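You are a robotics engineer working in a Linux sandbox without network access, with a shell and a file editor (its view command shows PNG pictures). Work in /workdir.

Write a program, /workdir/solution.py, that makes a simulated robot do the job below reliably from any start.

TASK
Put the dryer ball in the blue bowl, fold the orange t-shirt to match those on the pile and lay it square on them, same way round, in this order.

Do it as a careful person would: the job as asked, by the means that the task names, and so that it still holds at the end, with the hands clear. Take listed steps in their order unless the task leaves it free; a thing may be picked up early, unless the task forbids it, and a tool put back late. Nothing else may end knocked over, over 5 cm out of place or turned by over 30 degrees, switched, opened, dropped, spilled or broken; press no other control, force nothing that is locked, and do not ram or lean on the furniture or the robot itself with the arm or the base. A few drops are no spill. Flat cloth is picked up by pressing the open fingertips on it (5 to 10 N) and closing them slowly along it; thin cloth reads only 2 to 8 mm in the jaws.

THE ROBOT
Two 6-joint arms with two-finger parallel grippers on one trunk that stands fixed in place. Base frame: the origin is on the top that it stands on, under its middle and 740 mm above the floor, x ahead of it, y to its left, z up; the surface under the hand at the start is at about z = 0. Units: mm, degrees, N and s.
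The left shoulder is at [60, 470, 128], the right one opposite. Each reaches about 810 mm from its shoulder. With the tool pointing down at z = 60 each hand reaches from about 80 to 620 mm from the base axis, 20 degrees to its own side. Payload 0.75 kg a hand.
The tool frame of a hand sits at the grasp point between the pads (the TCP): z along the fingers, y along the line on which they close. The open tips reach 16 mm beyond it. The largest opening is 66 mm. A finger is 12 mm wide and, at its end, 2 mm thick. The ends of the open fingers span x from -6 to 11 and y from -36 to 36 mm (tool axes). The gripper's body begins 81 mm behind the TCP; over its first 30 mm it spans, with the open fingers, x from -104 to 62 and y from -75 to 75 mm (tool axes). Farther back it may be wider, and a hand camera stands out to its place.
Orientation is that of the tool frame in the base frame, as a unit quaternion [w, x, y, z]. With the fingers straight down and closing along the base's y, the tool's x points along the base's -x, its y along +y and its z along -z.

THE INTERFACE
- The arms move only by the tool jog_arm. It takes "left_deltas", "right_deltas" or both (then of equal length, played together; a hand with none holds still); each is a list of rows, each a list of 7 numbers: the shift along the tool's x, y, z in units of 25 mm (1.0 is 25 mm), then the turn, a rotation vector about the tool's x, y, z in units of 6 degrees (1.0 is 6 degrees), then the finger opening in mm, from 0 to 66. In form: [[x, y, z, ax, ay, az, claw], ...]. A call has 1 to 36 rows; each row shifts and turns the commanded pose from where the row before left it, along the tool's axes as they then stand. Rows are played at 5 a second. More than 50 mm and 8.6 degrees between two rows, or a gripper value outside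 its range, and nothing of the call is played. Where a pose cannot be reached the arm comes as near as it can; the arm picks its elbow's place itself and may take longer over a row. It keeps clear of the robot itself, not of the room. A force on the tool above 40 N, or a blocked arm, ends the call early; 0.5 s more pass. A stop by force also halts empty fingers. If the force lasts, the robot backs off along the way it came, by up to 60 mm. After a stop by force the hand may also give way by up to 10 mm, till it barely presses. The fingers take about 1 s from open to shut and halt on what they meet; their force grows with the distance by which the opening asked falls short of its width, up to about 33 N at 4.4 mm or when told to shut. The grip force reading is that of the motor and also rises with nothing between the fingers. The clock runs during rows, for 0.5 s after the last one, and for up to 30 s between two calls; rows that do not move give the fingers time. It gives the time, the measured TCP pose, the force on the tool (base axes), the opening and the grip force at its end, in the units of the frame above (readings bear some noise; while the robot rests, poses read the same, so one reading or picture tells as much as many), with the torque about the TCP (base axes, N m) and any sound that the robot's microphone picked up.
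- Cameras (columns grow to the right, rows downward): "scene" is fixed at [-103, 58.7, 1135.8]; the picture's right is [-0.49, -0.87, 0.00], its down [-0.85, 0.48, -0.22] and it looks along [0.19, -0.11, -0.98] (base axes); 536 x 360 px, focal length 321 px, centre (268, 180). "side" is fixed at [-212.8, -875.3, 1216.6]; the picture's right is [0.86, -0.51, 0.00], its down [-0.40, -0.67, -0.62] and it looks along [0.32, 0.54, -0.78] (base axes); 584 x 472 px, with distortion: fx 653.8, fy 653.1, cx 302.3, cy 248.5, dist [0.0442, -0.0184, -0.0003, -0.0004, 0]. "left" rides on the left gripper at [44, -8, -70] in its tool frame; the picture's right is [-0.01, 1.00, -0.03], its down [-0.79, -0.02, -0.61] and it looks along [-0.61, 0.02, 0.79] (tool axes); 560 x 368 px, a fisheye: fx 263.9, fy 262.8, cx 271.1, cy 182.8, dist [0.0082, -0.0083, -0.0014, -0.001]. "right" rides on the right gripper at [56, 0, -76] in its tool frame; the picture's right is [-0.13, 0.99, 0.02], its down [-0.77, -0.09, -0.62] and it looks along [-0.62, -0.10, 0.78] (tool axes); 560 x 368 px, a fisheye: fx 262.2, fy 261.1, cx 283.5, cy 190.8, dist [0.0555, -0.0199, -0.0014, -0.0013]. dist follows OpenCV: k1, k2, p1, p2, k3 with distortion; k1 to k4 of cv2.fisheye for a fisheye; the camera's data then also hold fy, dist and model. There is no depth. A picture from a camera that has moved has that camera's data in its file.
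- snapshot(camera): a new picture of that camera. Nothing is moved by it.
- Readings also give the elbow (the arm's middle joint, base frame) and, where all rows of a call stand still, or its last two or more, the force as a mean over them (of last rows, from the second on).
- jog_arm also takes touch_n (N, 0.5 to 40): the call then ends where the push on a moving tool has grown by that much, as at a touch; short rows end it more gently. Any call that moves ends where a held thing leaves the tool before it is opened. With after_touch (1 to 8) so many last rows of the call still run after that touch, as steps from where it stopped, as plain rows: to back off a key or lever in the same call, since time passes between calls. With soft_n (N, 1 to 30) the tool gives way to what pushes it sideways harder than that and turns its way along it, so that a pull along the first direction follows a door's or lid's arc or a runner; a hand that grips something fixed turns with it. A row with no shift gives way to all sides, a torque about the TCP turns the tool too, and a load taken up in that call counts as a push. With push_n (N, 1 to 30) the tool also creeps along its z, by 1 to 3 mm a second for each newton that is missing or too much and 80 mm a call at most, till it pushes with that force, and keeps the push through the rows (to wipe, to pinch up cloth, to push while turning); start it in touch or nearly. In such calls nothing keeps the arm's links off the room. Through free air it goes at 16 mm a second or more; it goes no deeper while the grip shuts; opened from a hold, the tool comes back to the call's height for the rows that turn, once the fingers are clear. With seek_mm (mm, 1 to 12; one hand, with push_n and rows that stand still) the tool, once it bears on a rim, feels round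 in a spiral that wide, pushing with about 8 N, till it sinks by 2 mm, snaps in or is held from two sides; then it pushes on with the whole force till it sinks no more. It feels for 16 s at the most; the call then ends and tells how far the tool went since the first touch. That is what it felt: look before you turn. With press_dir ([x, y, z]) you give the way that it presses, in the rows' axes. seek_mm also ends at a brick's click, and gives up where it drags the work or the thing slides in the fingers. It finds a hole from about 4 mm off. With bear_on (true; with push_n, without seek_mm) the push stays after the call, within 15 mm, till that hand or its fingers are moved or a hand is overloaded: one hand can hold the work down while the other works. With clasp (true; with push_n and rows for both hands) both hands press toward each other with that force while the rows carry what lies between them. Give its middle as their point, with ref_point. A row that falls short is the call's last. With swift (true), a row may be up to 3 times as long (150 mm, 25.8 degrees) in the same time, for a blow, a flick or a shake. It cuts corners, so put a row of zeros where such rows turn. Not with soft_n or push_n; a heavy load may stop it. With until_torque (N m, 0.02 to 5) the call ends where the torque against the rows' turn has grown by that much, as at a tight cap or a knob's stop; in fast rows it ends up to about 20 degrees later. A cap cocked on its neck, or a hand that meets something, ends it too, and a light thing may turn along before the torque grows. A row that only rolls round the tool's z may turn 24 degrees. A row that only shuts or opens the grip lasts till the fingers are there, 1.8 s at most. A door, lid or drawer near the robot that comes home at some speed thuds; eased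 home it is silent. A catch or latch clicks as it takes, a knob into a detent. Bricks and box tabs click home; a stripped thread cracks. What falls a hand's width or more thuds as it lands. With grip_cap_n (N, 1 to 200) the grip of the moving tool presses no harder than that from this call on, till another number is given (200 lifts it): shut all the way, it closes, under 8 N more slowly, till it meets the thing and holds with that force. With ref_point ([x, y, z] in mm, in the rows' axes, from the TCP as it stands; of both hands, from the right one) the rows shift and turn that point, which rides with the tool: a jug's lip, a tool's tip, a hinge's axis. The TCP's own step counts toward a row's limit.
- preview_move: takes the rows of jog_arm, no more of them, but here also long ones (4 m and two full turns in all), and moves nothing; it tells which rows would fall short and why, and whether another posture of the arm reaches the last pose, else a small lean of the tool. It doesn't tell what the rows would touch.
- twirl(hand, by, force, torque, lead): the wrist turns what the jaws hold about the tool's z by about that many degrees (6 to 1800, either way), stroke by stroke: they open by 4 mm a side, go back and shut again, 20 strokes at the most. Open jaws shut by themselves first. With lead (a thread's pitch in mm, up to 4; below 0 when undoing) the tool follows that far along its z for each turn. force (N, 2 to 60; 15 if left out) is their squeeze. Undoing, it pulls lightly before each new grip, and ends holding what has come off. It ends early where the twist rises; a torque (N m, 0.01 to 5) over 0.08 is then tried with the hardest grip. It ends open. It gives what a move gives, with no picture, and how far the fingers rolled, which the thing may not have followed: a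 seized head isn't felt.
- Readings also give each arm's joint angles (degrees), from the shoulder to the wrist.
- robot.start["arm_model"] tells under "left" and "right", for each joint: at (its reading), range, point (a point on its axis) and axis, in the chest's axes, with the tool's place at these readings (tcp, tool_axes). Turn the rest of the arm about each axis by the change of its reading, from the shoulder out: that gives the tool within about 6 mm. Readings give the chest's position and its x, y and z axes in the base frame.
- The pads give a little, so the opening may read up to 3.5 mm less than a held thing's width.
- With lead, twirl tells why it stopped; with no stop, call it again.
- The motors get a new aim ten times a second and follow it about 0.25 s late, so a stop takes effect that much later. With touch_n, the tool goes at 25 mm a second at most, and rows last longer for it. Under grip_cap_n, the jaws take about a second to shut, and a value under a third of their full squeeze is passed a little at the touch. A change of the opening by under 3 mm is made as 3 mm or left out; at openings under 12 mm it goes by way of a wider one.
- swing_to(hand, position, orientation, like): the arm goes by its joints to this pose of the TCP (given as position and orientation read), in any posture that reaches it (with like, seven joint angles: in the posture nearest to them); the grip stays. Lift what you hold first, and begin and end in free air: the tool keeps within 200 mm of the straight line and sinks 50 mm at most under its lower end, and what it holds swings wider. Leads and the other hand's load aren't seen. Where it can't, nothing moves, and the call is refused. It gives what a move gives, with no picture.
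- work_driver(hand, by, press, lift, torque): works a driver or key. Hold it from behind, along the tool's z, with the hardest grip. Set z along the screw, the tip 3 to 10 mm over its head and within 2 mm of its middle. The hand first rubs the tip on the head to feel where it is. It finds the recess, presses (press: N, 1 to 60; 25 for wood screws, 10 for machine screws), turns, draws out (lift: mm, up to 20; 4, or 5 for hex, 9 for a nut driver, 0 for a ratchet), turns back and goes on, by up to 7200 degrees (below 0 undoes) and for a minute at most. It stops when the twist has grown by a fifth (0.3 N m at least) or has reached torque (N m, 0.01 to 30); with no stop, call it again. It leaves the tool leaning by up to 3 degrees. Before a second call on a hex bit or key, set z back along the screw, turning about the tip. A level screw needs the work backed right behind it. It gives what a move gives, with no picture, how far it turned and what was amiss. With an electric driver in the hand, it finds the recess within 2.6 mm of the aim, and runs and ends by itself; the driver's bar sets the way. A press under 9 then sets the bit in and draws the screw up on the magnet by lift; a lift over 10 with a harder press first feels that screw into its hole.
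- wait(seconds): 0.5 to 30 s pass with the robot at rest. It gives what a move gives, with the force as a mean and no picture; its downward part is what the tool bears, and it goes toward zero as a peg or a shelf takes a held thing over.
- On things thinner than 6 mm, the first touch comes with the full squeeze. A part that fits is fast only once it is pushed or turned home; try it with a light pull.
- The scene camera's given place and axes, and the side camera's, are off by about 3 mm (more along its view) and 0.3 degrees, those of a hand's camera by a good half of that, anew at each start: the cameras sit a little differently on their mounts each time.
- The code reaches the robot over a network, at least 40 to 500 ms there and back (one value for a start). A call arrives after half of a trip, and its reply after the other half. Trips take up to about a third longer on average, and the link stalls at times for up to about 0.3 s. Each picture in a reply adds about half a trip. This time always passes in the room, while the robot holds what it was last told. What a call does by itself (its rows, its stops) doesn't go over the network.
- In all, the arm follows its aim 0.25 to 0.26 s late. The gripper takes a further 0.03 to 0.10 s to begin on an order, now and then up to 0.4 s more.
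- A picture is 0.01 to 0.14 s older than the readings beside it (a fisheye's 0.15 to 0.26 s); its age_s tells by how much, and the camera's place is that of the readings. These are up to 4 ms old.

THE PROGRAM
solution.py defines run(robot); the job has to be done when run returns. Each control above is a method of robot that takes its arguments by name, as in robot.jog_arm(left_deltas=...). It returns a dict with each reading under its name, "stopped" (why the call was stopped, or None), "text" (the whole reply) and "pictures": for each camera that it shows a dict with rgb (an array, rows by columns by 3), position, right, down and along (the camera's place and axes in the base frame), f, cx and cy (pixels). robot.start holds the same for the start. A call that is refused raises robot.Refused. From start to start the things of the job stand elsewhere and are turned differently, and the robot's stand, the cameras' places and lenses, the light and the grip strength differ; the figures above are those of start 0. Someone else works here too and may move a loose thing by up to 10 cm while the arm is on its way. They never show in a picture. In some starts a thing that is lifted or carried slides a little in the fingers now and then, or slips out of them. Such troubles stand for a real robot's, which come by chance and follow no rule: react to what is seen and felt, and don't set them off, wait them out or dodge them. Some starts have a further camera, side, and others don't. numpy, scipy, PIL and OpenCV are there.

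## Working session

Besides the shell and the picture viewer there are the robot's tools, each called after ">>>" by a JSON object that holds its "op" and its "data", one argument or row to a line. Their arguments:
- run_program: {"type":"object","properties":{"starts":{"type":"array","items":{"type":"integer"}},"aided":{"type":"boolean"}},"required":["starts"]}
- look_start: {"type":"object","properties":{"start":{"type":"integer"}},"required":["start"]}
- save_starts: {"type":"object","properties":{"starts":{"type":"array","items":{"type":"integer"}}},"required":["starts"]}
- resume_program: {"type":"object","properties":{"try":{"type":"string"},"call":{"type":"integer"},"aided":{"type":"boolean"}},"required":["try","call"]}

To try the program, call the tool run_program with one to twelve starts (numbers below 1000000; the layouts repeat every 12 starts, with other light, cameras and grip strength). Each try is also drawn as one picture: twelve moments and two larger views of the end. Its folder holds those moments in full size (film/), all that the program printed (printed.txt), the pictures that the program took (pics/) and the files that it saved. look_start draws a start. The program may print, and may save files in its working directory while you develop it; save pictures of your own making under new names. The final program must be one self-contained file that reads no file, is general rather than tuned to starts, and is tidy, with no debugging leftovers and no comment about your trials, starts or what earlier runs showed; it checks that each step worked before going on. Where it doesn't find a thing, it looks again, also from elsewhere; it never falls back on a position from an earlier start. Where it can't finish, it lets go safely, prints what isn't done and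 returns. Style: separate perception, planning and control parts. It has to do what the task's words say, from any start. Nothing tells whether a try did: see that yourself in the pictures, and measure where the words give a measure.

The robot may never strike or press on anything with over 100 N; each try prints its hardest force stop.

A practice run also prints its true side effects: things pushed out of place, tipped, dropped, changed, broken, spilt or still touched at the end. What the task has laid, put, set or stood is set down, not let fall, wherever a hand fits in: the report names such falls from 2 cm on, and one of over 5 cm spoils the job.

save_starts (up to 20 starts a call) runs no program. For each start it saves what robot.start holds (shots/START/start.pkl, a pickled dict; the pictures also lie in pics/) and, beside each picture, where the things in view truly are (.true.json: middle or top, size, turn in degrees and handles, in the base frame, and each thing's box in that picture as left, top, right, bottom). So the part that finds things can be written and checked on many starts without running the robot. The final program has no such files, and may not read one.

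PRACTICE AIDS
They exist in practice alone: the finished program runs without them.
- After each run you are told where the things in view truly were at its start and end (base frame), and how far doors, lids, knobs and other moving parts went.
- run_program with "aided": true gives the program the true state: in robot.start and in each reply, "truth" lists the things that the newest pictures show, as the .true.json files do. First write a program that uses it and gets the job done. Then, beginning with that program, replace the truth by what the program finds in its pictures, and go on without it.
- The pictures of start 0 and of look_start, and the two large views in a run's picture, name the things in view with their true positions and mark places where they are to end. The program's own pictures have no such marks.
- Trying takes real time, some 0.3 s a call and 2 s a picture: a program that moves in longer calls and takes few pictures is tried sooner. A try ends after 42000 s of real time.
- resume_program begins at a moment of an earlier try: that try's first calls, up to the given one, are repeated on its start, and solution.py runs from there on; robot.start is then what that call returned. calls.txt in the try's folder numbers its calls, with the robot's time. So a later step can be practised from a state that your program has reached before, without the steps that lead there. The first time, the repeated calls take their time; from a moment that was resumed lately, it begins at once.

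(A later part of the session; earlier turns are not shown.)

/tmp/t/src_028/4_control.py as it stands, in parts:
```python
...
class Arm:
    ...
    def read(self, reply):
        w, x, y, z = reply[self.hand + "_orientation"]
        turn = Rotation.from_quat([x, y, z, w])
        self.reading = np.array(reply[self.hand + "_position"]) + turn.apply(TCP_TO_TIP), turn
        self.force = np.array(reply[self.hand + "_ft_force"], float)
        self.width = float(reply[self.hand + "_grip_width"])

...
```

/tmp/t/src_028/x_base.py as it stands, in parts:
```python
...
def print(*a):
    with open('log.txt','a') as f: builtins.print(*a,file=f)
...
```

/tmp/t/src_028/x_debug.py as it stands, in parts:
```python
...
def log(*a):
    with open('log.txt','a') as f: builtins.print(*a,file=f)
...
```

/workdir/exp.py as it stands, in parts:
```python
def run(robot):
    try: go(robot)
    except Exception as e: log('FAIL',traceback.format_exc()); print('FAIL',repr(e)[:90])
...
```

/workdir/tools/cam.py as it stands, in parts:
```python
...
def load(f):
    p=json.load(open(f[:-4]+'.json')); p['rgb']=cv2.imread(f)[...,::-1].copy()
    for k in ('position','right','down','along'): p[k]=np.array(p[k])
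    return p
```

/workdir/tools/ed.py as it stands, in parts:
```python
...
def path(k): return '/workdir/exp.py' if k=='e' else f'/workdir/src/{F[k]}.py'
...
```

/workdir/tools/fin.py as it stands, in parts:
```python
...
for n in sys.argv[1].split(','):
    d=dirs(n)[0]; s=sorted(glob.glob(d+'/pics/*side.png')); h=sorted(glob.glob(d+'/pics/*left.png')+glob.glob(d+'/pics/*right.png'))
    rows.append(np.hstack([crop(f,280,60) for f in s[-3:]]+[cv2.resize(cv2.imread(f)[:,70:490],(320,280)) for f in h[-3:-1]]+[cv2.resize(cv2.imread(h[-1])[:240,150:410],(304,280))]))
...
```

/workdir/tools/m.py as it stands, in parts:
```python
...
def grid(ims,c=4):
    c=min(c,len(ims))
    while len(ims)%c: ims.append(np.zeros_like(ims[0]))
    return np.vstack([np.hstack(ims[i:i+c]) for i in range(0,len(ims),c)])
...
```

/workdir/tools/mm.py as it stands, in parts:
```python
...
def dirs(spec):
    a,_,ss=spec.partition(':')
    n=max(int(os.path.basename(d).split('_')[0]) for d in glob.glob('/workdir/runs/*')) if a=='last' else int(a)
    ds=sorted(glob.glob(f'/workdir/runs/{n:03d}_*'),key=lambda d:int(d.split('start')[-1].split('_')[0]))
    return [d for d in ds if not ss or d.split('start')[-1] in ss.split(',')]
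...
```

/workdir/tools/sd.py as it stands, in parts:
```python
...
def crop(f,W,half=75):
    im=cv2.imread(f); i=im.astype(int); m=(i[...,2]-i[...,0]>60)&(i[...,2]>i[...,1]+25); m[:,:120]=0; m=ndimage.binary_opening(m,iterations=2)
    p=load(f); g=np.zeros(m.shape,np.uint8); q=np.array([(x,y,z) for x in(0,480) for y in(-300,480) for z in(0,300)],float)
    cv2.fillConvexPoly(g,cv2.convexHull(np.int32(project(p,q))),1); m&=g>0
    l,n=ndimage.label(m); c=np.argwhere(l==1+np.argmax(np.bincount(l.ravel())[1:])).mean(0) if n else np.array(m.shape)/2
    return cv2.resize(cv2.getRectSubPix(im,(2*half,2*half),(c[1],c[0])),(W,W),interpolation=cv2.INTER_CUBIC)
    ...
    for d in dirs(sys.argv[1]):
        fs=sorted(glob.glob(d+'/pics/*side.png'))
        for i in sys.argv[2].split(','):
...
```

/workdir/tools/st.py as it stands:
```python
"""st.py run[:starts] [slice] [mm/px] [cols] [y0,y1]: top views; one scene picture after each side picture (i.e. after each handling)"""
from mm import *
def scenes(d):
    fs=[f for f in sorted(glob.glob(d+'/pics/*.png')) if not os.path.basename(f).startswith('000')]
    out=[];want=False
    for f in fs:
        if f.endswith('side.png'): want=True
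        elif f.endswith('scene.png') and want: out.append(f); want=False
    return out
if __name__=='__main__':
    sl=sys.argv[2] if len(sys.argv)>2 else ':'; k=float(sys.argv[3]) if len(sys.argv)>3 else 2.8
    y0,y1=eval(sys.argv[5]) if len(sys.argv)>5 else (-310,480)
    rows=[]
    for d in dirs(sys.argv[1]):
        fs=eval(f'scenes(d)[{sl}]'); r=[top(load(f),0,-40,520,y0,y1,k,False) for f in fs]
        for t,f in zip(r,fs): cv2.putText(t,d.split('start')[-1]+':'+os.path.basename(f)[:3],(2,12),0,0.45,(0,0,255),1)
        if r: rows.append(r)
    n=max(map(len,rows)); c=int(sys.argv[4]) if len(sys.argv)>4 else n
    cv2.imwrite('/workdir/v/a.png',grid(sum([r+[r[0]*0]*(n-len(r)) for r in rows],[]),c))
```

>>> {"op": "run_program", "data": {
  "starts": [204,205,206,207,208,209,210,211,212,213,214,215],
  "aided": true
}}

```text
start 204: the program ran to its end; ended at 281 s after 150 calls; force stops 0; side effects: none; picture: runs/029_start204/film.png
truly, at the start (base frame, mm): dryer ball middle [100.0, 258.0, 27.0], turned 71.0 degrees; blue bowl top [272.0, -494.0, 3.0], turned 97.0 degrees; orange t-shirt middle [270.0, -110.0, 20.0], its own corners (two of the hem, then the upper outer ends) [[311.0, -109.0, 2.0], [319.0, -85.0, 1.0], [238.0, -19.0, 1.0], [392.0, -172.0, 1.0]], the middle of its top edge [281.0, -158.0, 1.0], 28% lying open; folded t-shirt middle [336.0, 383.0, 51.0], turned 91.0 degrees; folded t-shirt middle [328.0, 375.0, 30.0], turned 92.0 degrees; folded t-shirt middle [334.0, 384.0, 10.0], turned 89.0 degrees; enamel bowl middle [272.0, -494.0, 19.0], turned 97.0 degrees; side brush middle [265.0, 832.0, 41.0], turned 88.0 degrees
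truly, at the end (base frame, mm): dryer ball middle [283.0, -493.0, 31.0], turned -15.0 degrees; blue bowl top [272.0, -494.0, 3.0], turned 97.0 degrees; orange t-shirt middle [346.0, 377.0, 77.0], its own corners (two of the hem, then the upper outer ends) [[264.0, 335.0, 67.0], [273.0, 405.0, 68.0], [314.0, 462.0, 83.0], [356.0, 380.0, 80.0]], the middle of its top edge [246.0, 364.0, 66.0], 28% lying open; folded t-shirt middle [333.0, 377.0, 51.0], turned 93.0 degrees; enamel bowl middle [272.0, -494.0, 19.0], turned 97.0 degrees; folded t-shirt middle [326.0, 367.0, 30.0], turned 94.0 degrees; folded t-shirt middle [331.0, 372.0, 10.0], turned 91.0 degrees; side brush middle [265.0, 832.0, 41.0], turned 88.0 degrees; side brush middle [105.0, 838.0, 41.0], turned 88.0 degrees

start 205: the program ran to its end; ended at 91 s after 53 calls; force stops 0; side effects: none; picture: runs/029_start205/film.png
truly, at the start (base frame, mm): dryer ball middle [56.0, 200.0, 26.0], turned -123.0 degrees; blue bowl top [237.0, -402.0, 3.0], turned 83.0 degrees; orange t-shirt middle [157.0, -86.0, 20.0], its own corners (two of the hem, then the upper outer ends) [[199.0, -91.0, 2.0], [209.0, -69.0, 0.0], [139.0, 8.0, 0.0], [269.0, -166.0, 1.0]], the middle of its top edge [161.0, -135.0, 0.0], 28% lying open; enamel bowl middle [237.0, -402.0, 20.0], turned 83.0 degrees; folded t-shirt middle [291.0, 293.0, 51.0], turned 96.0 degrees; folded t-shirt middle [285.0, 283.0, 30.0], turned 97.0 degrees; folded t-shirt middle [289.0, 289.0, 9.0], turned 95.0 degrees; side brush middle [284.0, 767.0, 39.0], turned 84.0 degrees
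truly, at the end (base frame, mm): dryer ball middle [346.0, 9.0, 26.0], turned -91.0 degrees; blue bowl top [237.0, -402.0, 3.0], turned 83.0 degrees; orange t-shirt middle [157.0, -86.0, 20.0], its own corners (two of the hem, then the upper outer ends) [[199.0, -91.0, 2.0], [209.0, -69.0, 0.0], [139.0, 8.0, 0.0], [269.0, -166.0, 1.0]], the middle of its top edge [161.0, -135.0, 0.0], 28% lying open; folded t-shirt middle [291.0, 293.0, 51.0], turned 96.0 degrees; folded t-shirt middle [285.0, 283.0, 30.0], turned 97.0 degrees; folded t-shirt middle [289.0, 289.0, 9.0], turned 95.0 degrees; side brush middle [284.0, 767.0, 39.0], turned 84.0 degrees; side brush middle [125.0, 784.0, 39.0], turned 84.0 degrees; enamel bowl middle [237.0, -402.0, 20.0], turned 83.0 degrees
FAIL Setback('the dryer ball is no longer where it was')

start 206: the program ran to its end; ended at 345 s after 162 calls; force stops 0; side effects: none; picture: runs/029_start206/film.png
truly, at the start (base frame, mm): dryer ball middle [77.0, 308.0, 20.0], turned 97.0 degrees; blue bowl top [349.0, -403.0, -2.0], turned 77.0 degrees; orange t-shirt middle [205.0, -49.0, 15.0], its own corners (two of the hem, then the upper outer ends) [[239.0, -72.0, -4.0], [259.0, -58.0, -4.0], [233.0, 44.0, -5.0], [267.0, -171.0, -4.0]], the middle of its top edge [185.0, -94.0, -5.0], 29% lying open; enamel bowl middle [349.0, -403.0, 14.0], turned 77.0 degrees; folded t-shirt middle [288.0, 366.0, 46.0], turned 92.0 degrees; folded t-shirt middle [280.0, 360.0, 25.0], turned 93.0 degrees; folded t-shirt middle [287.0, 368.0, 4.0], turned 91.0 degrees
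truly, at the end (base frame, mm): dryer ball middle [346.0, -401.0, 24.0], turned 29.0 degrees; blue bowl top [349.0, -403.0, -2.0], turned 77.0 degrees; orange t-shirt middle [295.0, 347.0, 73.0], its own corners (two of the hem, then the upper outer ends) [[202.0, 273.0, 61.0], [211.0, 356.0, 72.0], [269.0, 365.0, 63.0], [289.0, 358.0, 69.0]], the middle of its top edge [188.0, 334.0, 60.0], 28% lying open; folded t-shirt middle [287.0, 356.0, 46.0], turned 96.0 degrees; enamel bowl middle [349.0, -403.0, 14.0], turned 77.0 degrees; folded t-shirt middle [280.0, 346.0, 25.0], turned 96.0 degrees; folded t-shirt middle [284.0, 353.0, 4.0], turned 94.0 degrees; side brush middle [196.0, 818.0, 34.0], turned 92.0 degrees

start 207: the program ran to its end; ended at 152 s after 69 calls; force stops 1, the hardest at 50 N; side effects: tee pile was pushed out of place; tee pile is still touched; child tee is still touched; picture: runs/029_start207/film.png
truly, at the start (base frame, mm): dryer ball middle [27.0, 226.0, 22.0], turned -59.0 degrees; blue bowl top [384.0, -358.0, 0.0], turned 143.0 degrees; orange t-shirt middle [251.0, -137.0, 17.0], its own corners (two of the hem, then the upper outer ends) [[290.0, -150.0, -1.0], [305.0, -131.0, -2.0], [253.0, -41.0, -3.0], [343.0, -238.0, -2.0]], the middle of its top edge [244.0, -186.0, -3.0], 29% lying open; enamel bowl middle [384.0, -358.0, 16.0], turned 143.0 degrees; folded t-shirt middle [243.0, 160.0, 48.0], turned 106.0 degrees; folded t-shirt middle [239.0, 149.0, 27.0], turned 107.0 degrees; folded t-shirt middle [242.0, 156.0, 6.0], turned 105.0 degrees; side brush middle [148.0, 763.0, 36.0], turned 95.0 degrees
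truly, at the end (base frame, mm): dryer ball middle [381.0, -357.0, 26.0], turned -108.0 degrees; blue bowl top [384.0, -358.0, 0.0], turned 143.0 degrees; orange t-shirt middle [337.0, 34.0, 8.0], its own corners (two of the hem, then the upper outer ends) [[105.0, -64.0, 38.0], [158.0, 200.0, 64.0], [458.0, 231.0, -42.0], [432.0, -158.0, 13.0]], the middle of its top edge [489.0, -5.0, -59.0], 82% lying open; folded t-shirt middle [146.0, 142.0, 48.0], turned 115.0 degrees; folded t-shirt middle [144.0, 137.0, 27.0], turned 117.0 degrees; folded t-shirt middle [146.0, 143.0, 6.0], turned 114.0 degrees; enamel bowl middle [384.0, -358.0, 16.0], turned 143.0 degrees
FAIL Setback('a move was cut short (stopped in row 9 (left hand): the force on the tool passed

start 208: the program ran to its end; ended at 319 s after 157 calls; force stops 0; side effects: none; picture: runs/029_start208/film.png
truly, at the start (base frame, mm): dryer ball middle [73.0, 311.0, 24.0], turned 72.0 degrees; blue bowl top [357.0, -252.0, 4.0], turned 75.0 degrees; orange t-shirt middle [249.0, 45.0, 21.0], its own corners (two of the hem, then the upper outer ends) [[280.0, 17.0, 2.0], [301.0, 28.0, 1.0], [290.0, 132.0, 1.0], [293.0, -85.0, 2.0]], the middle of its top edge [224.0, 3.0, 1.0], 28% lying open; folded t-shirt middle [284.0, 332.0, 52.0], turned 89.0 degrees; enamel bowl middle [357.0, -252.0, 20.0], turned 75.0 degrees; folded t-shirt middle [276.0, 326.0, 31.0], turned 90.0 degrees; folded t-shirt middle [283.0, 334.0, 10.0], turned 88.0 degrees
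truly, at the end (base frame, mm): dryer ball middle [360.0, -249.0, 28.0], turned 31.0 degrees; blue bowl top [356.0, -252.0, 4.0], turned 74.0 degrees; orange t-shirt middle [304.0, 340.0, 61.0], its own corners (two of the hem, then the upper outer ends) [[331.0, 178.0, 9.0], [210.0, 260.0, 72.0], [318.0, 419.0, 5.0], [301.0, 310.0, 81.0]], the middle of its top edge [183.0, 398.0, 63.0], 38% lying open; folded t-shirt middle [288.0, 329.0, 52.0], turned 90.0 degrees; folded t-shirt middle [281.0, 322.0, 31.0], turned 91.0 degrees; folded t-shirt middle [286.0, 327.0, 10.0], turned 89.0 degrees; enamel bowl middle [356.0, -252.0, 20.0], turned 74.0 degrees

start 209: the program ran to its end; ended at 305 s after 153 calls; force stops 0; side effects: none; picture: runs/029_start209/film.png
truly, at the start (base frame, mm): dryer ball middle [72.0, 268.0, 24.0], turned 17.0 degrees; blue bowl top [266.0, -323.0, 2.0], turned 69.0 degrees; orange t-shirt middle [296.0, -90.0, 18.0], its own corners (two of the hem, then the upper outer ends) [[328.0, -117.0, 0.0], [349.0, -104.0, -1.0], [333.0, -1.0, -1.0], [346.0, -218.0, -1.0]], the middle of its top edge [272.0, -133.0, -1.0], 29% lying open; enamel bowl middle [266.0, -323.0, 17.0], turned 69.0 degrees; folded t-shirt middle [307.0, 313.0, 50.0], turned 84.0 degrees; folded t-shirt middle [301.0, 312.0, 28.0], turned 85.0 degrees; folded t-shirt middle [308.0, 320.0, 8.0], turned 82.0 degrees
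truly, at the end (base frame, mm): dryer ball middle [275.0, -316.0, 27.0], turned -23.0 degrees; blue bowl top [266.0, -323.0, 2.0], turned 69.0 degrees; orange t-shirt middle [320.0, 288.0, 74.0], its own corners (two of the hem, then the upper outer ends) [[234.0, 257.0, 67.0], [234.0, 329.0, 73.0], [309.0, 333.0, 82.0], [317.0, 281.0, 65.0]], the middle of its top edge [214.0, 305.0, 65.0], 29% lying open; folded t-shirt middle [305.0, 303.0, 50.0], turned 86.0 degrees; folded t-shirt middle [299.0, 300.0, 28.0], turned 86.0 degrees; enamel bowl middle [266.0, -323.0, 17.0], turned 69.0 degrees; folded t-shirt middle [305.0, 305.0, 8.0], turned 83.0 degrees; side brush middle [228.0, 833.0, 35.0], turned 89.0 degrees

start 210: the program ran to its end; ended at 372 s after 157 calls; force stops 0; side effects: none; picture: runs/029_start210/film.png
truly, at the start (base frame, mm): dryer ball middle [23.0, 187.0, 17.0], turned -88.0 degrees; blue bowl top [365.0, -310.0, -6.0], turned 94.0 degrees; orange t-shirt middle [180.0, -134.0, 11.0], its own corners (two of the hem, then the upper outer ends) [[211.0, -162.0, -7.0], [232.0, -150.0, -8.0], [219.0, -46.0, -9.0], [226.0, -264.0, -8.0]], the middle of its top edge [155.0, -177.0, -8.0], 28% lying open; enamel bowl middle [365.0, -310.0, 11.0], turned 94.0 degrees; folded t-shirt middle [312.0, 358.0, 42.0], turned 102.0 degrees; folded t-shirt middle [307.0, 350.0, 21.0], turned 103.0 degrees; folded t-shirt middle [311.0, 355.0, 0.0], turned 100.0 degrees
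truly, at the end (base frame, mm): dryer ball middle [367.0, -308.0, 21.0], turned -127.0 degrees; blue bowl top [365.0, -310.0, -6.0], turned 94.0 degrees; orange t-shirt middle [328.0, 349.0, 67.0], its own corners (two of the hem, then the upper outer ends) [[249.0, 309.0, 64.0], [235.0, 350.0, 63.0], [325.0, 322.0, 71.0], [335.0, 304.0, 57.0]], the middle of its top edge [221.0, 335.0, 61.0], 28% lying open; folded t-shirt middle [312.0, 352.0, 42.0], turned 103.0 degrees; folded t-shirt middle [308.0, 344.0, 21.0], turned 104.0 degrees; folded t-shirt middle [311.0, 346.0, 0.0], turned 102.0 degrees; enamel bowl middle [365.0, -310.0, 11.0], turned 94.0 degrees; side brush middle [273.0, 803.0, 33.0], turned 87.0 degrees; side brush middle [113.0, 812.0, 33.0], turned 87.0 degrees

start 211: the program ran to its end; ended at 323 s after 168 calls; force stops 0; side effects: none; picture: runs/029_start211/film.png
truly, at the start (base frame, mm): dryer ball middle [33.0, 269.0, 16.0], turned -140.0 degrees; blue bowl top [150.0, -222.0, -6.0], turned 103.0 degrees; orange t-shirt middle [242.0, 55.0, 11.0], its own corners (two of the hem, then the upper outer ends) [[281.0, 40.0, -7.0], [297.0, 59.0, -8.0], [248.0, 151.0, -9.0], [330.0, -50.0, -8.0]], the middle of its top edge [233.0, 7.0, -8.0], 29% lying open; folded t-shirt middle [318.0, 385.0, 42.0], turned 100.0 degrees; folded t-shirt middle [312.0, 374.0, 21.0], turned 101.0 degrees; folded t-shirt middle [316.0, 382.0, 0.0], turned 98.0 degrees; enamel bowl middle [150.0, -222.0, 9.0], turned 103.0 degrees
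truly, at the end (base frame, mm): dryer ball middle [146.0, -232.0, 20.0], turned -135.0 degrees; blue bowl top [150.0, -222.0, -6.0], turned 103.0 degrees; orange t-shirt middle [329.0, 387.0, 68.0], its own corners (two of the hem, then the upper outer ends) [[305.0, 409.0, 59.0], [246.0, 423.0, 63.0], [351.0, 435.0, 69.0], [366.0, 283.0, 14.0]], the middle of its top edge [219.0, 346.0, 54.0], 30% lying open; folded t-shirt middle [325.0, 372.0, 42.0], turned 101.0 degrees; folded t-shirt middle [320.0, 361.0, 21.0], turned 102.0 degrees; folded t-shirt middle [324.0, 365.0, 0.0], turned 100.0 degrees; enamel bowl middle [150.0, -222.0, 9.0], turned 103.0 degrees

start 212: the program ran to its end; ended at 317 s after 145 calls; force stops 0; side effects: none; picture: runs/029_start212/film.png
truly, at the start (base frame, mm): dryer ball middle [11.0, 204.0, 25.0], turned -77.0 degrees; blue bowl top [224.0, -253.0, 3.0], turned 101.0 degrees; orange t-shirt middle [243.0, 22.0, 20.0], its own corners (two of the hem, then the upper outer ends) [[284.0, 13.0, 1.0], [297.0, 34.0, 0.0], [236.0, 118.0, 0.0], [346.0, -69.0, 1.0]], the middle of its top edge [242.0, -27.0, 0.0], 29% lying open; enamel bowl middle [224.0, -253.0, 19.0], turned 101.0 degrees; folded t-shirt middle [305.0, 393.0, 51.0], turned 89.0 degrees; folded t-shirt middle [297.0, 386.0, 30.0], turned 90.0 degrees; folded t-shirt middle [305.0, 394.0, 9.0], turned 88.0 degrees
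truly, at the end (base frame, mm): dryer ball middle [222.0, -253.0, 29.0], turned -82.0 degrees; blue bowl top [224.0, -253.0, 3.0], turned 101.0 degrees; orange t-shirt middle [308.0, 383.0, 78.0], its own corners (two of the hem, then the upper outer ends) [[218.0, 323.0, 69.0], [233.0, 400.0, 84.0], [353.0, 419.0, 87.0], [326.0, 354.0, 66.0]], the middle of its top edge [197.0, 381.0, 64.0], 27% lying open; folded t-shirt middle [302.0, 380.0, 51.0], turned 91.0 degrees; folded t-shirt middle [295.0, 372.0, 30.0], turned 92.0 degrees; folded t-shirt middle [301.0, 376.0, 9.0], turned 90.0 degrees; enamel bowl middle [224.0, -253.0, 19.0], turned 101.0 degrees; side brush middle [245.0, 907.0, 40.0], turned 88.0 degrees

start 213: the program ran to its end; ended at 280 s after 165 calls; force stops 0; side effects: none; picture: runs/029_start213/film.png
truly, at the start (base frame, mm): dryer ball middle [-4.0, 279.0, 23.0], turned 82.0 degrees; blue bowl top [240.0, -349.0, 2.0], turned 61.0 degrees; orange t-shirt middle [230.0, 13.0, 19.0], its own corners (two of the hem, then the upper outer ends) [[270.0, 0.0, 1.0], [285.0, 20.0, -1.0], [231.0, 109.0, -1.0], [325.0, -87.0, 0.0]], the middle of its top edge [225.0, -36.0, -1.0], 29% lying open; folded t-shirt middle [204.0, 274.0, 50.0], turned 92.0 degrees; folded t-shirt middle [196.0, 268.0, 29.0], turned 93.0 degrees; enamel bowl middle [240.0, -349.0, 18.0], turned 61.0 degrees; folded t-shirt middle [204.0, 277.0, 8.0], turned 90.0 degrees
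truly, at the end (base frame, mm): dryer ball middle [227.0, -339.0, 27.0], turned 65.0 degrees; blue bowl top [237.0, -347.0, 2.0], turned 61.0 degrees; orange t-shirt middle [221.0, 271.0, 75.0], its own corners (two of the hem, then the upper outer ends) [[139.0, 236.0, 64.0], [130.0, 299.0, 70.0], [183.0, 333.0, 74.0], [200.0, 194.0, 75.0]], the middle of its top edge [114.0, 250.0, 64.0], 29% lying open; enamel bowl middle [237.0, -347.0, 18.0], turned 61.0 degrees; folded t-shirt middle [204.0, 274.0, 50.0], turned 92.0 degrees; folded t-shirt middle [196.0, 268.0, 29.0], turned 93.0 degrees; folded t-shirt middle [204.0, 277.0, 8.0], turned 90.0 degrees; side brush middle [192.0, 840.0, 39.0], turned 91.0 degrees

start 214: the program ran to its end; ended at 296 s after 154 calls; force stops 0; side effects: none; picture: runs/029_start214/film.png
truly, at the start (base frame, mm): dryer ball middle [-5.0, 331.0, 19.0], turned 40.0 degrees; blue bowl top [257.0, -308.0, -2.0], turned 53.0 degrees; orange t-shirt middle [179.0, -21.0, 15.0], its own corners (two of the hem, then the upper outer ends) [[221.0, -27.0, -3.0], [232.0, -6.0, -4.0], [165.0, 74.0, -5.0], [289.0, -104.0, -4.0]], the middle of its top edge [182.0, -70.0, -4.0], 29% lying open; enamel bowl middle [257.0, -308.0, 15.0], turned 53.0 degrees; folded t-shirt middle [281.0, 317.0, 46.0], turned 80.0 degrees; folded t-shirt middle [275.0, 320.0, 25.0], turned 81.0 degrees; folded t-shirt middle [282.0, 324.0, 4.0], turned 79.0 degrees
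truly, at the end (base frame, mm): dryer ball middle [245.0, -302.0, 23.0], turned 82.0 degrees; blue bowl top [254.0, -305.0, -2.0], turned 54.0 degrees; orange t-shirt middle [292.0, 311.0, 74.0], its own corners (two of the hem, then the upper outer ends) [[212.0, 278.0, 65.0], [221.0, 350.0, 69.0], [266.0, 362.0, 71.0], [292.0, 338.0, 68.0]], the middle of its top edge [180.0, 310.0, 58.0], 29% lying open; folded t-shirt middle [281.0, 317.0, 46.0], turned 80.0 degrees; folded t-shirt middle [275.0, 320.0, 25.0], turned 81.0 degrees; folded t-shirt middle [282.0, 324.0, 4.0], turned 79.0 degrees; enamel bowl middle [254.0, -305.0, 15.0], turned 54.0 degrees; side brush middle [211.0, 829.0, 36.0], turned 90.0 degrees

start 215: the program ran to its end; ended at 337 s after 159 calls; force stops 0; side effects: none; picture: runs/029_start215/film.png
truly, at the start (base frame, mm): dryer ball middle [52.0, 163.0, 23.0], turned 119.0 degrees; blue bowl top [221.0, -325.0, 0.0], turned 64.0 degrees; orange t-shirt middle [160.0, -83.0, 17.0], its own corners (two of the hem, then the upper outer ends) [[192.0, -110.0, -1.0], [213.0, -98.0, -3.0], [197.0, 6.0, -3.0], [210.0, -211.0, -2.0]], the middle of its top edge [136.0, -127.0, -3.0], 29% lying open; enamel bowl middle [221.0, -325.0, 17.0], turned 64.0 degrees; folded t-shirt middle [272.0, 296.0, 48.0], turned 105.0 degrees; folded t-shirt middle [267.0, 287.0, 27.0], turned 106.0 degrees; folded t-shirt middle [271.0, 292.0, 6.0], turned 104.0 degrees
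truly, at the end (base frame, mm): dryer ball middle [217.0, -335.0, 27.0], turned 123.0 degrees; blue bowl top [221.0, -325.0, 0.0], turned 63.0 degrees; orange t-shirt middle [289.0, 317.0, 79.0], its own corners (two of the hem, then the upper outer ends) [[268.0, 390.0, 60.0], [205.0, 336.0, 69.0], [231.0, 362.0, 77.0], [273.0, 299.0, 80.0]], the middle of its top edge [189.0, 249.0, 60.0], 27% lying open; folded t-shirt middle [278.0, 297.0, 48.0], turned 105.0 degrees; folded t-shirt middle [273.0, 287.0, 27.0], turned 106.0 degrees; enamel bowl middle [221.0, -325.0, 17.0], turned 63.0 degrees; folded t-shirt middle [276.0, 290.0, 6.0], turned 103.0 degrees; side brush middle [192.0, 838.0, 34.0], turned 91.0 degrees
```

```bash
cd /workdir/tools && rm -f ../v/a.png; python st.py 029:204,206,208,209,210,211,212,213,214,215 1:7 2.9 12 -260,260; python -c "
import cv2;print(cv2.imread('/workdir/v/a.png').shape)"
```

```text
(970, 2160, 3)
```

View /workdir/v/a.png

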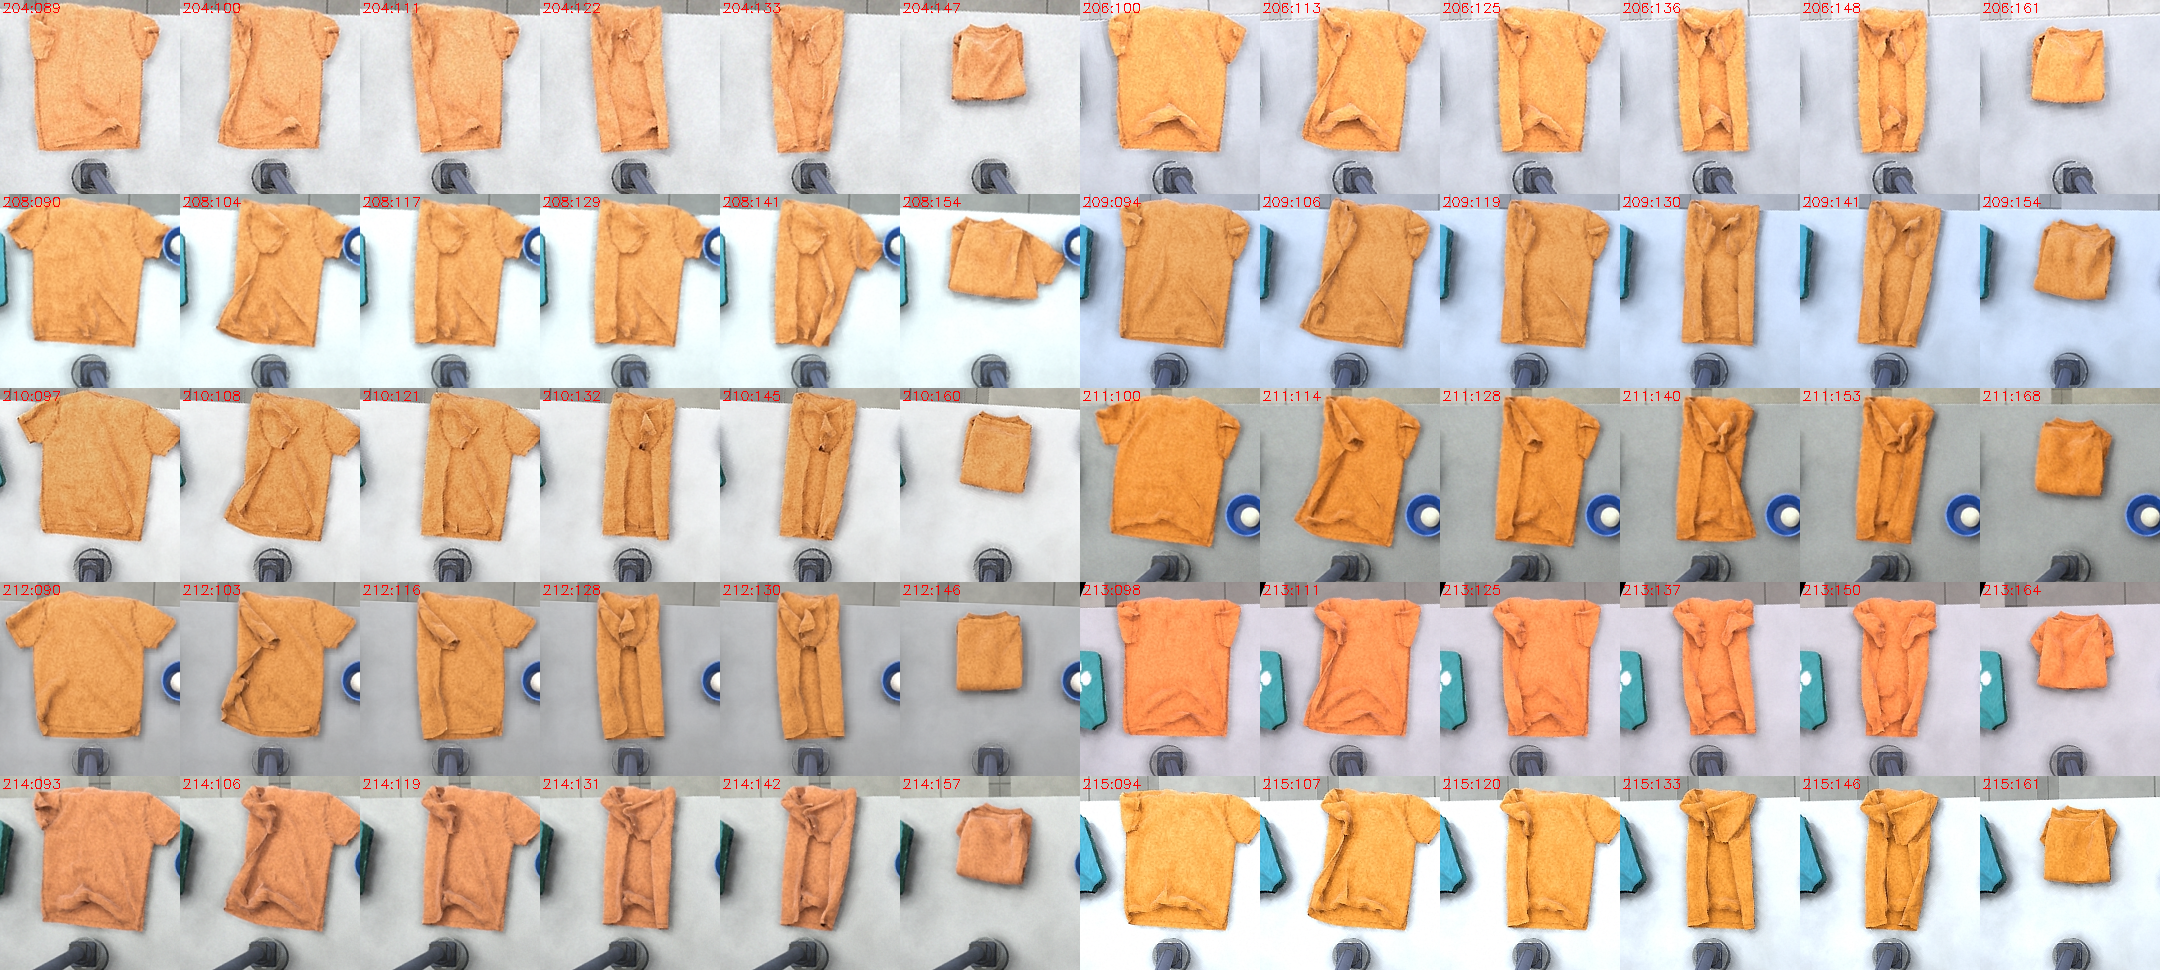

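```bash
cd /workdir/tools && rm -f ../v/a.png; cat > end.py <<'E'
"""end.py run[:starts] [size] [cols]: last left-hand top view and last side crop"""
from sd import *
import json
W=int(sys.argv[2]) if len(sys.argv)>2 else 300; ims=[]
for d in dirs(sys.argv[1]):
    if 'final' not in open(d+'/log.txt').read(): continue
    f=sorted(glob.glob(d+'/pics/*left.png'))[-1]; p=load(f)
    t=top(p,80,0,560,0,560,2,False).astype(int); m=(t[...,2]-t[...,0]>50); c=np.argwhere(m).mean(0); x,y=560-2*c[0],560-2*c[1]
    t=cv2.resize(top(p,80,x-160,x+160,y-160,y+160,1,False),(W,W)); cv2.putText(t,d.split('start')[-1],(2,12),0,0.45,(0,0,255),1)
    ims+=[t,crop(sorted(glob.glob(d+'/pics/*side.png'))[-1],W,65)]
cv2.imwrite('/workdir/v/a.png',grid(ims,int(sys.argv[3]) if len(sys.argv)>3 else 6))
E
python end.py 029 280 8; grep -h "^final\|^parcel" ../runs/029_*/log.txt | sed 's/np.float64//g; s/\([0-9]\)\.[0-9]*/\1/g'
```

```text
parcel Box(frame=F([335    7],1), length=(219), width=(213))
final Box(frame=F([325 295],-11), length=(201), width=(221))
parcel Box(frame=F([327   8 ],-1), length=(217), width=(211))
final Box(frame=F([276 291],-4), length=(205), width=(222))
parcel Box(frame=F([328 -45],-5), length=(223), width=(328))
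final Box(frame=F([282 298],37), length=(225), width=(313))
parcel Box(frame=F([325 -15 ],-9), length=(220), width=(211))
final Box(frame=F([307 276],-7), length=(207), width=(242))
parcel Box(frame=F([334 -19],-8), length=(218), width=(192))
final Box(frame=F([321 257],-1), length=(206), width=(204))
parcel Box(frame=F([314 -12],-6), length=(219), width=(205))
final Box(frame=F([303 271],0), length=(208), width=(252))
parcel Box(frame=F([314   1],0), length=(224), width=(193))
final Box(frame=F([283 302],-8), length=(212), width=(214))
parcel Box(frame=F([317  -5],-0), length=(221), width=(237))
final Box(frame=F([201 265],9), length=(204), width=(238))
parcel Box(frame=F([320  -10],-8), length=(221), width=(212))
final Box(frame=F([268 316],-7), length=(214), width=(242))
parcel Box(frame=F([315  -23],-3), length=(218), width=(214))
final Box(frame=F([274 250],6), length=(217), width=(240))
```

View /workdir/v/a.png

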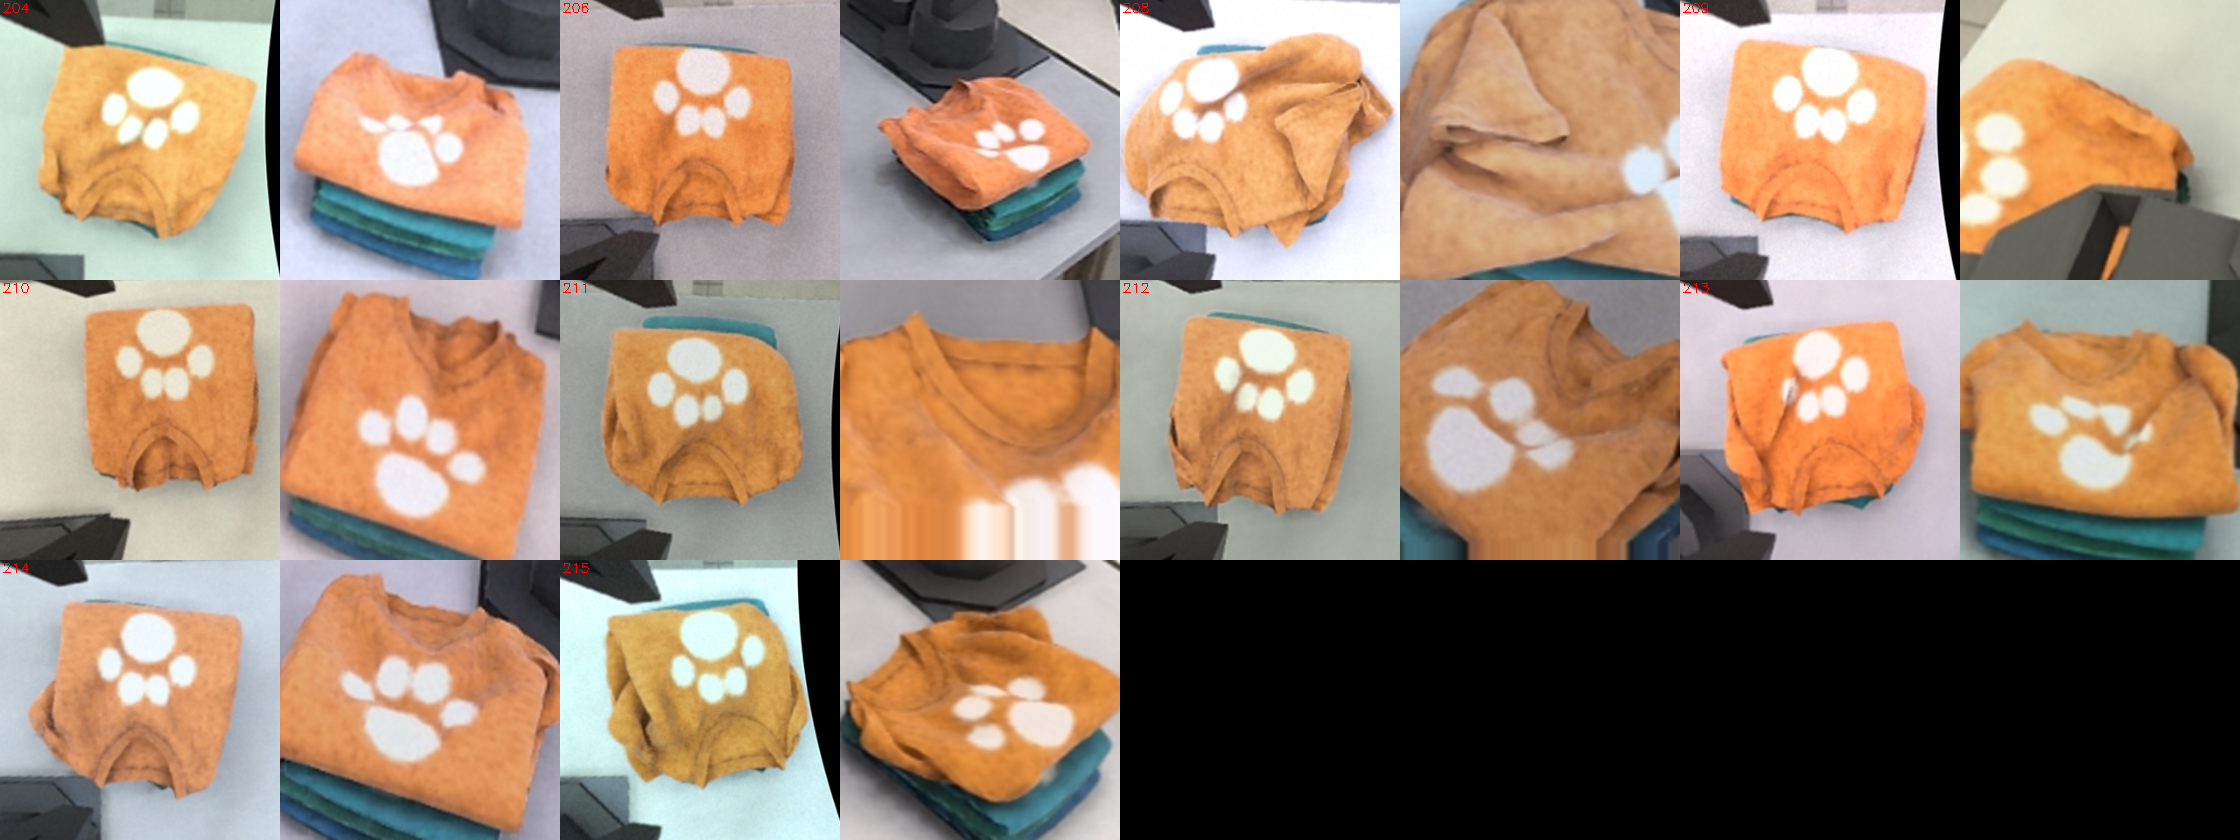

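```bash
cd /workdir; python - <<'E'
import json,glob,cv2
for s in range(204,216):
    for r in ('028','029'):
        o=[]
        for c in ('scene','side','left','right'):
            try:
                j=json.load(open(f'runs/{r}_start{s}/pics/000_{c}.json')); im=cv2.imread(f'runs/{r}_start{s}/pics/000_{c}.png')
                o.append(f"{c[:2]} {[round(x) for x in j['position']]} f{j['f']:.0f} {im.shape[1]}x{im.shape[0]} {j.get('model','')[:4]}")
            except Exception as e: o.append(f'{c} -')
        print(s,r,*o)
E
```

```text
204 028 sc [-87, 183, 1178] f348 536x360  si [978, 121, 738] f376 584x472 radi le [353, 461, 289] f262 560x368 fish ri [312, -311, 294] f271 560x368 fish
204 029 sc [-87, 183, 1178] f348 536x360  si [978, 121, 738] f376 584x472 radi le [353, 461, 289] f262 560x368 fish ri [312, -311, 294] f271 560x368 fish
205 028 sc [156, 53, 1184] f252 536x360  si [504, -860, 1103] f567 584x472 radi le [348, 471, 325] f269 560x368 fish ri [239, -431, 328] f251 560x368 fish
205 029 sc [156, 53, 1184] f252 536x360  si [504, -860, 1103] f567 584x472 radi le [348, 471, 325] f269 560x368 fish ri [239, -431, 328] f251 560x368 fish
206 028 sc [41, 237, 1096] f288 536x360  si [833, -5, 822] f508 584x472 radi le [298, 44, 292] f246 560x368 fish ri [295, -312, 357] f241 560x368 fish
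206 029 sc [27, 251, 1112] f329 536x360  si [1128, -844, 1332] f628 584x472 radi le [296, 58, 292] f246 560x368 fish ri [307, -298, 357] f241 560x368 fish
207 028 sc [-1, 69, 1080] f345 536x360  si [504, -849, 982] f634 584x472 radi le [286, 110, 291] f269 560x368 fish ri [288, -117, 291] f252 560x368 fish
207 029 sc [289, 188, 1154] f458 536x360  si [814, 358, 822] f474 584x472 radi le [346, 471, 274] f269 560x368 fish ri [267, -276, 377] f252 560x368 fish
208 028 sc [47, 169, 1095] f353 536x360  si [818, 109, 777] f586 584x472 radi le [269, 160, 338] f265 560x368 fish ri [294, -92, 323] f245 560x368 fish
208 029 sc [47, 169, 1095] f353 536x360  si [818, 109, 777] f586 584x472 radi le [269, 160, 338] f265 560x368 fish ri [294, -92, 323] f245 560x368 fish
209 028 sc [51, -105, 1095] f413 536x360  si [-107, 593, 819] f503 584x472 radi le [301, 52, 292] f259 560x368 fish ri [358, -275, 294] f280 560x368 fish
209 029 sc [51, -105, 1095] f413 536x360  si [-107, 593, 819] f503 584x472 radi le [301, 52, 292] f259 560x368 fish ri [358, -275, 294] f280 560x368 fish
210 028 sc [240, -98, 1446] f433 536x360  si [892, 200, 1148] f628 584x472 radi le [238, 14, 285] f246 560x368 fish ri [226, -220, 390] f256 560x368 fish
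210 029 sc [240, -98, 1446] f433 536x360  si [892, 200, 1148] f628 584x472 radi le [238, 14, 285] f246 560x368 fish ri [226, -220, 390] f256 560x368 fish
211 028 sc [-39, -268, 935] f358 536x360  si [659, 83, 738] f621 584x472 radi le [291, 246, 331] f259 560x368 fish ri [302, -44, 289] f248 560x368 fish
211 029 sc [-39, -268, 935] f358 536x360  si [659, 83, 738] f621 584x472 radi le [291, 246, 331] f259 560x368 fish ri [302, -44, 289] f248 560x368 fish
212 028 sc [-53, -10, 1031] f386 536x360  si [876, 580, 796] f635 584x472 radi le [289, 117, 294] f245 560x368 fish ri [278, -141, 294] f240 560x368 fish
212 029 sc [-53, -10, 1031] f386 536x360  si [876, 580, 796] f635 584x472 radi le [289, 117, 294] f245 560x368 fish ri [278, -141, 294] f240 560x368 fish
213 028 sc [28, 96, 1116] f438 536x360  si [1058, 244, 903] f647 584x472 radi le [238, 24, 296] f253 560x368 fish ri [242, -202, 376] f271 560x368 fish
213 029 sc [28, 96, 1116] f438 536x360  si [1058, 244, 903] f647 584x472 radi le [238, 24, 296] f253 560x368 fish ri [242, -202, 376] f271 560x368 fish
214 028 sc [-132, -319, 1047] f442 536x360  si [1036, 264, 956] f628 584x472 radi le [280, 129, 319] f249 560x368 fish ri [250, -175, 324] f253 560x368 fish
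214 029 sc [-132, -319, 1047] f442 536x360  si [1036, 264, 956] f628 584x472 radi le [280, 129, 319] f249 560x368 fish ri [250, -175, 324] f253 560x368 fish
215 028 sc [-53, -104, 1055] f452 536x360  si [612, -371, 833] f458 584x472 radi le [297, 31, 294] f276 560x368 fish ri [321, -276, 296] f260 560x368 fish
215 029 sc [-53, -104, 1055] f452 536x360  si [612, -371, 833] f458 584x472 radi le [297, 31, 294] f276 560x368 fish ri [321, -276, 296] f260 560x368 fish
```

```bash
cd /workdir/tools && rm -f ../v/a.png; cat > /tmp/t/sl.py <<'E'
import sys; sys.path[:0]=['/workdir/tools','/workdir']
from st import *
ims=[]
for d in dirs(sys.argv[1]):
    fs=scenes(d)
    if len(fs)<2: continue
    sd=sorted(glob.glob(d+'/pics/*side.png'))
    a=top(load(sd[1]),0,90,260,-300,300,1.2,False); b=top(load(sd[2]),0,300,520,-300,300,1.2,False)
    t=np.vstack([b,a]); cv2.putText(t,d.split('start')[-1],(2,12),0,0.5,(255,0,0),1); ims.append(t)
cv2.imwrite('/workdir/v/a.png',grid(ims,3))
E
python /tmp/t/sl.py 029:204,208,209,211,212,213,214,215,210
```

```text
(no output)
```

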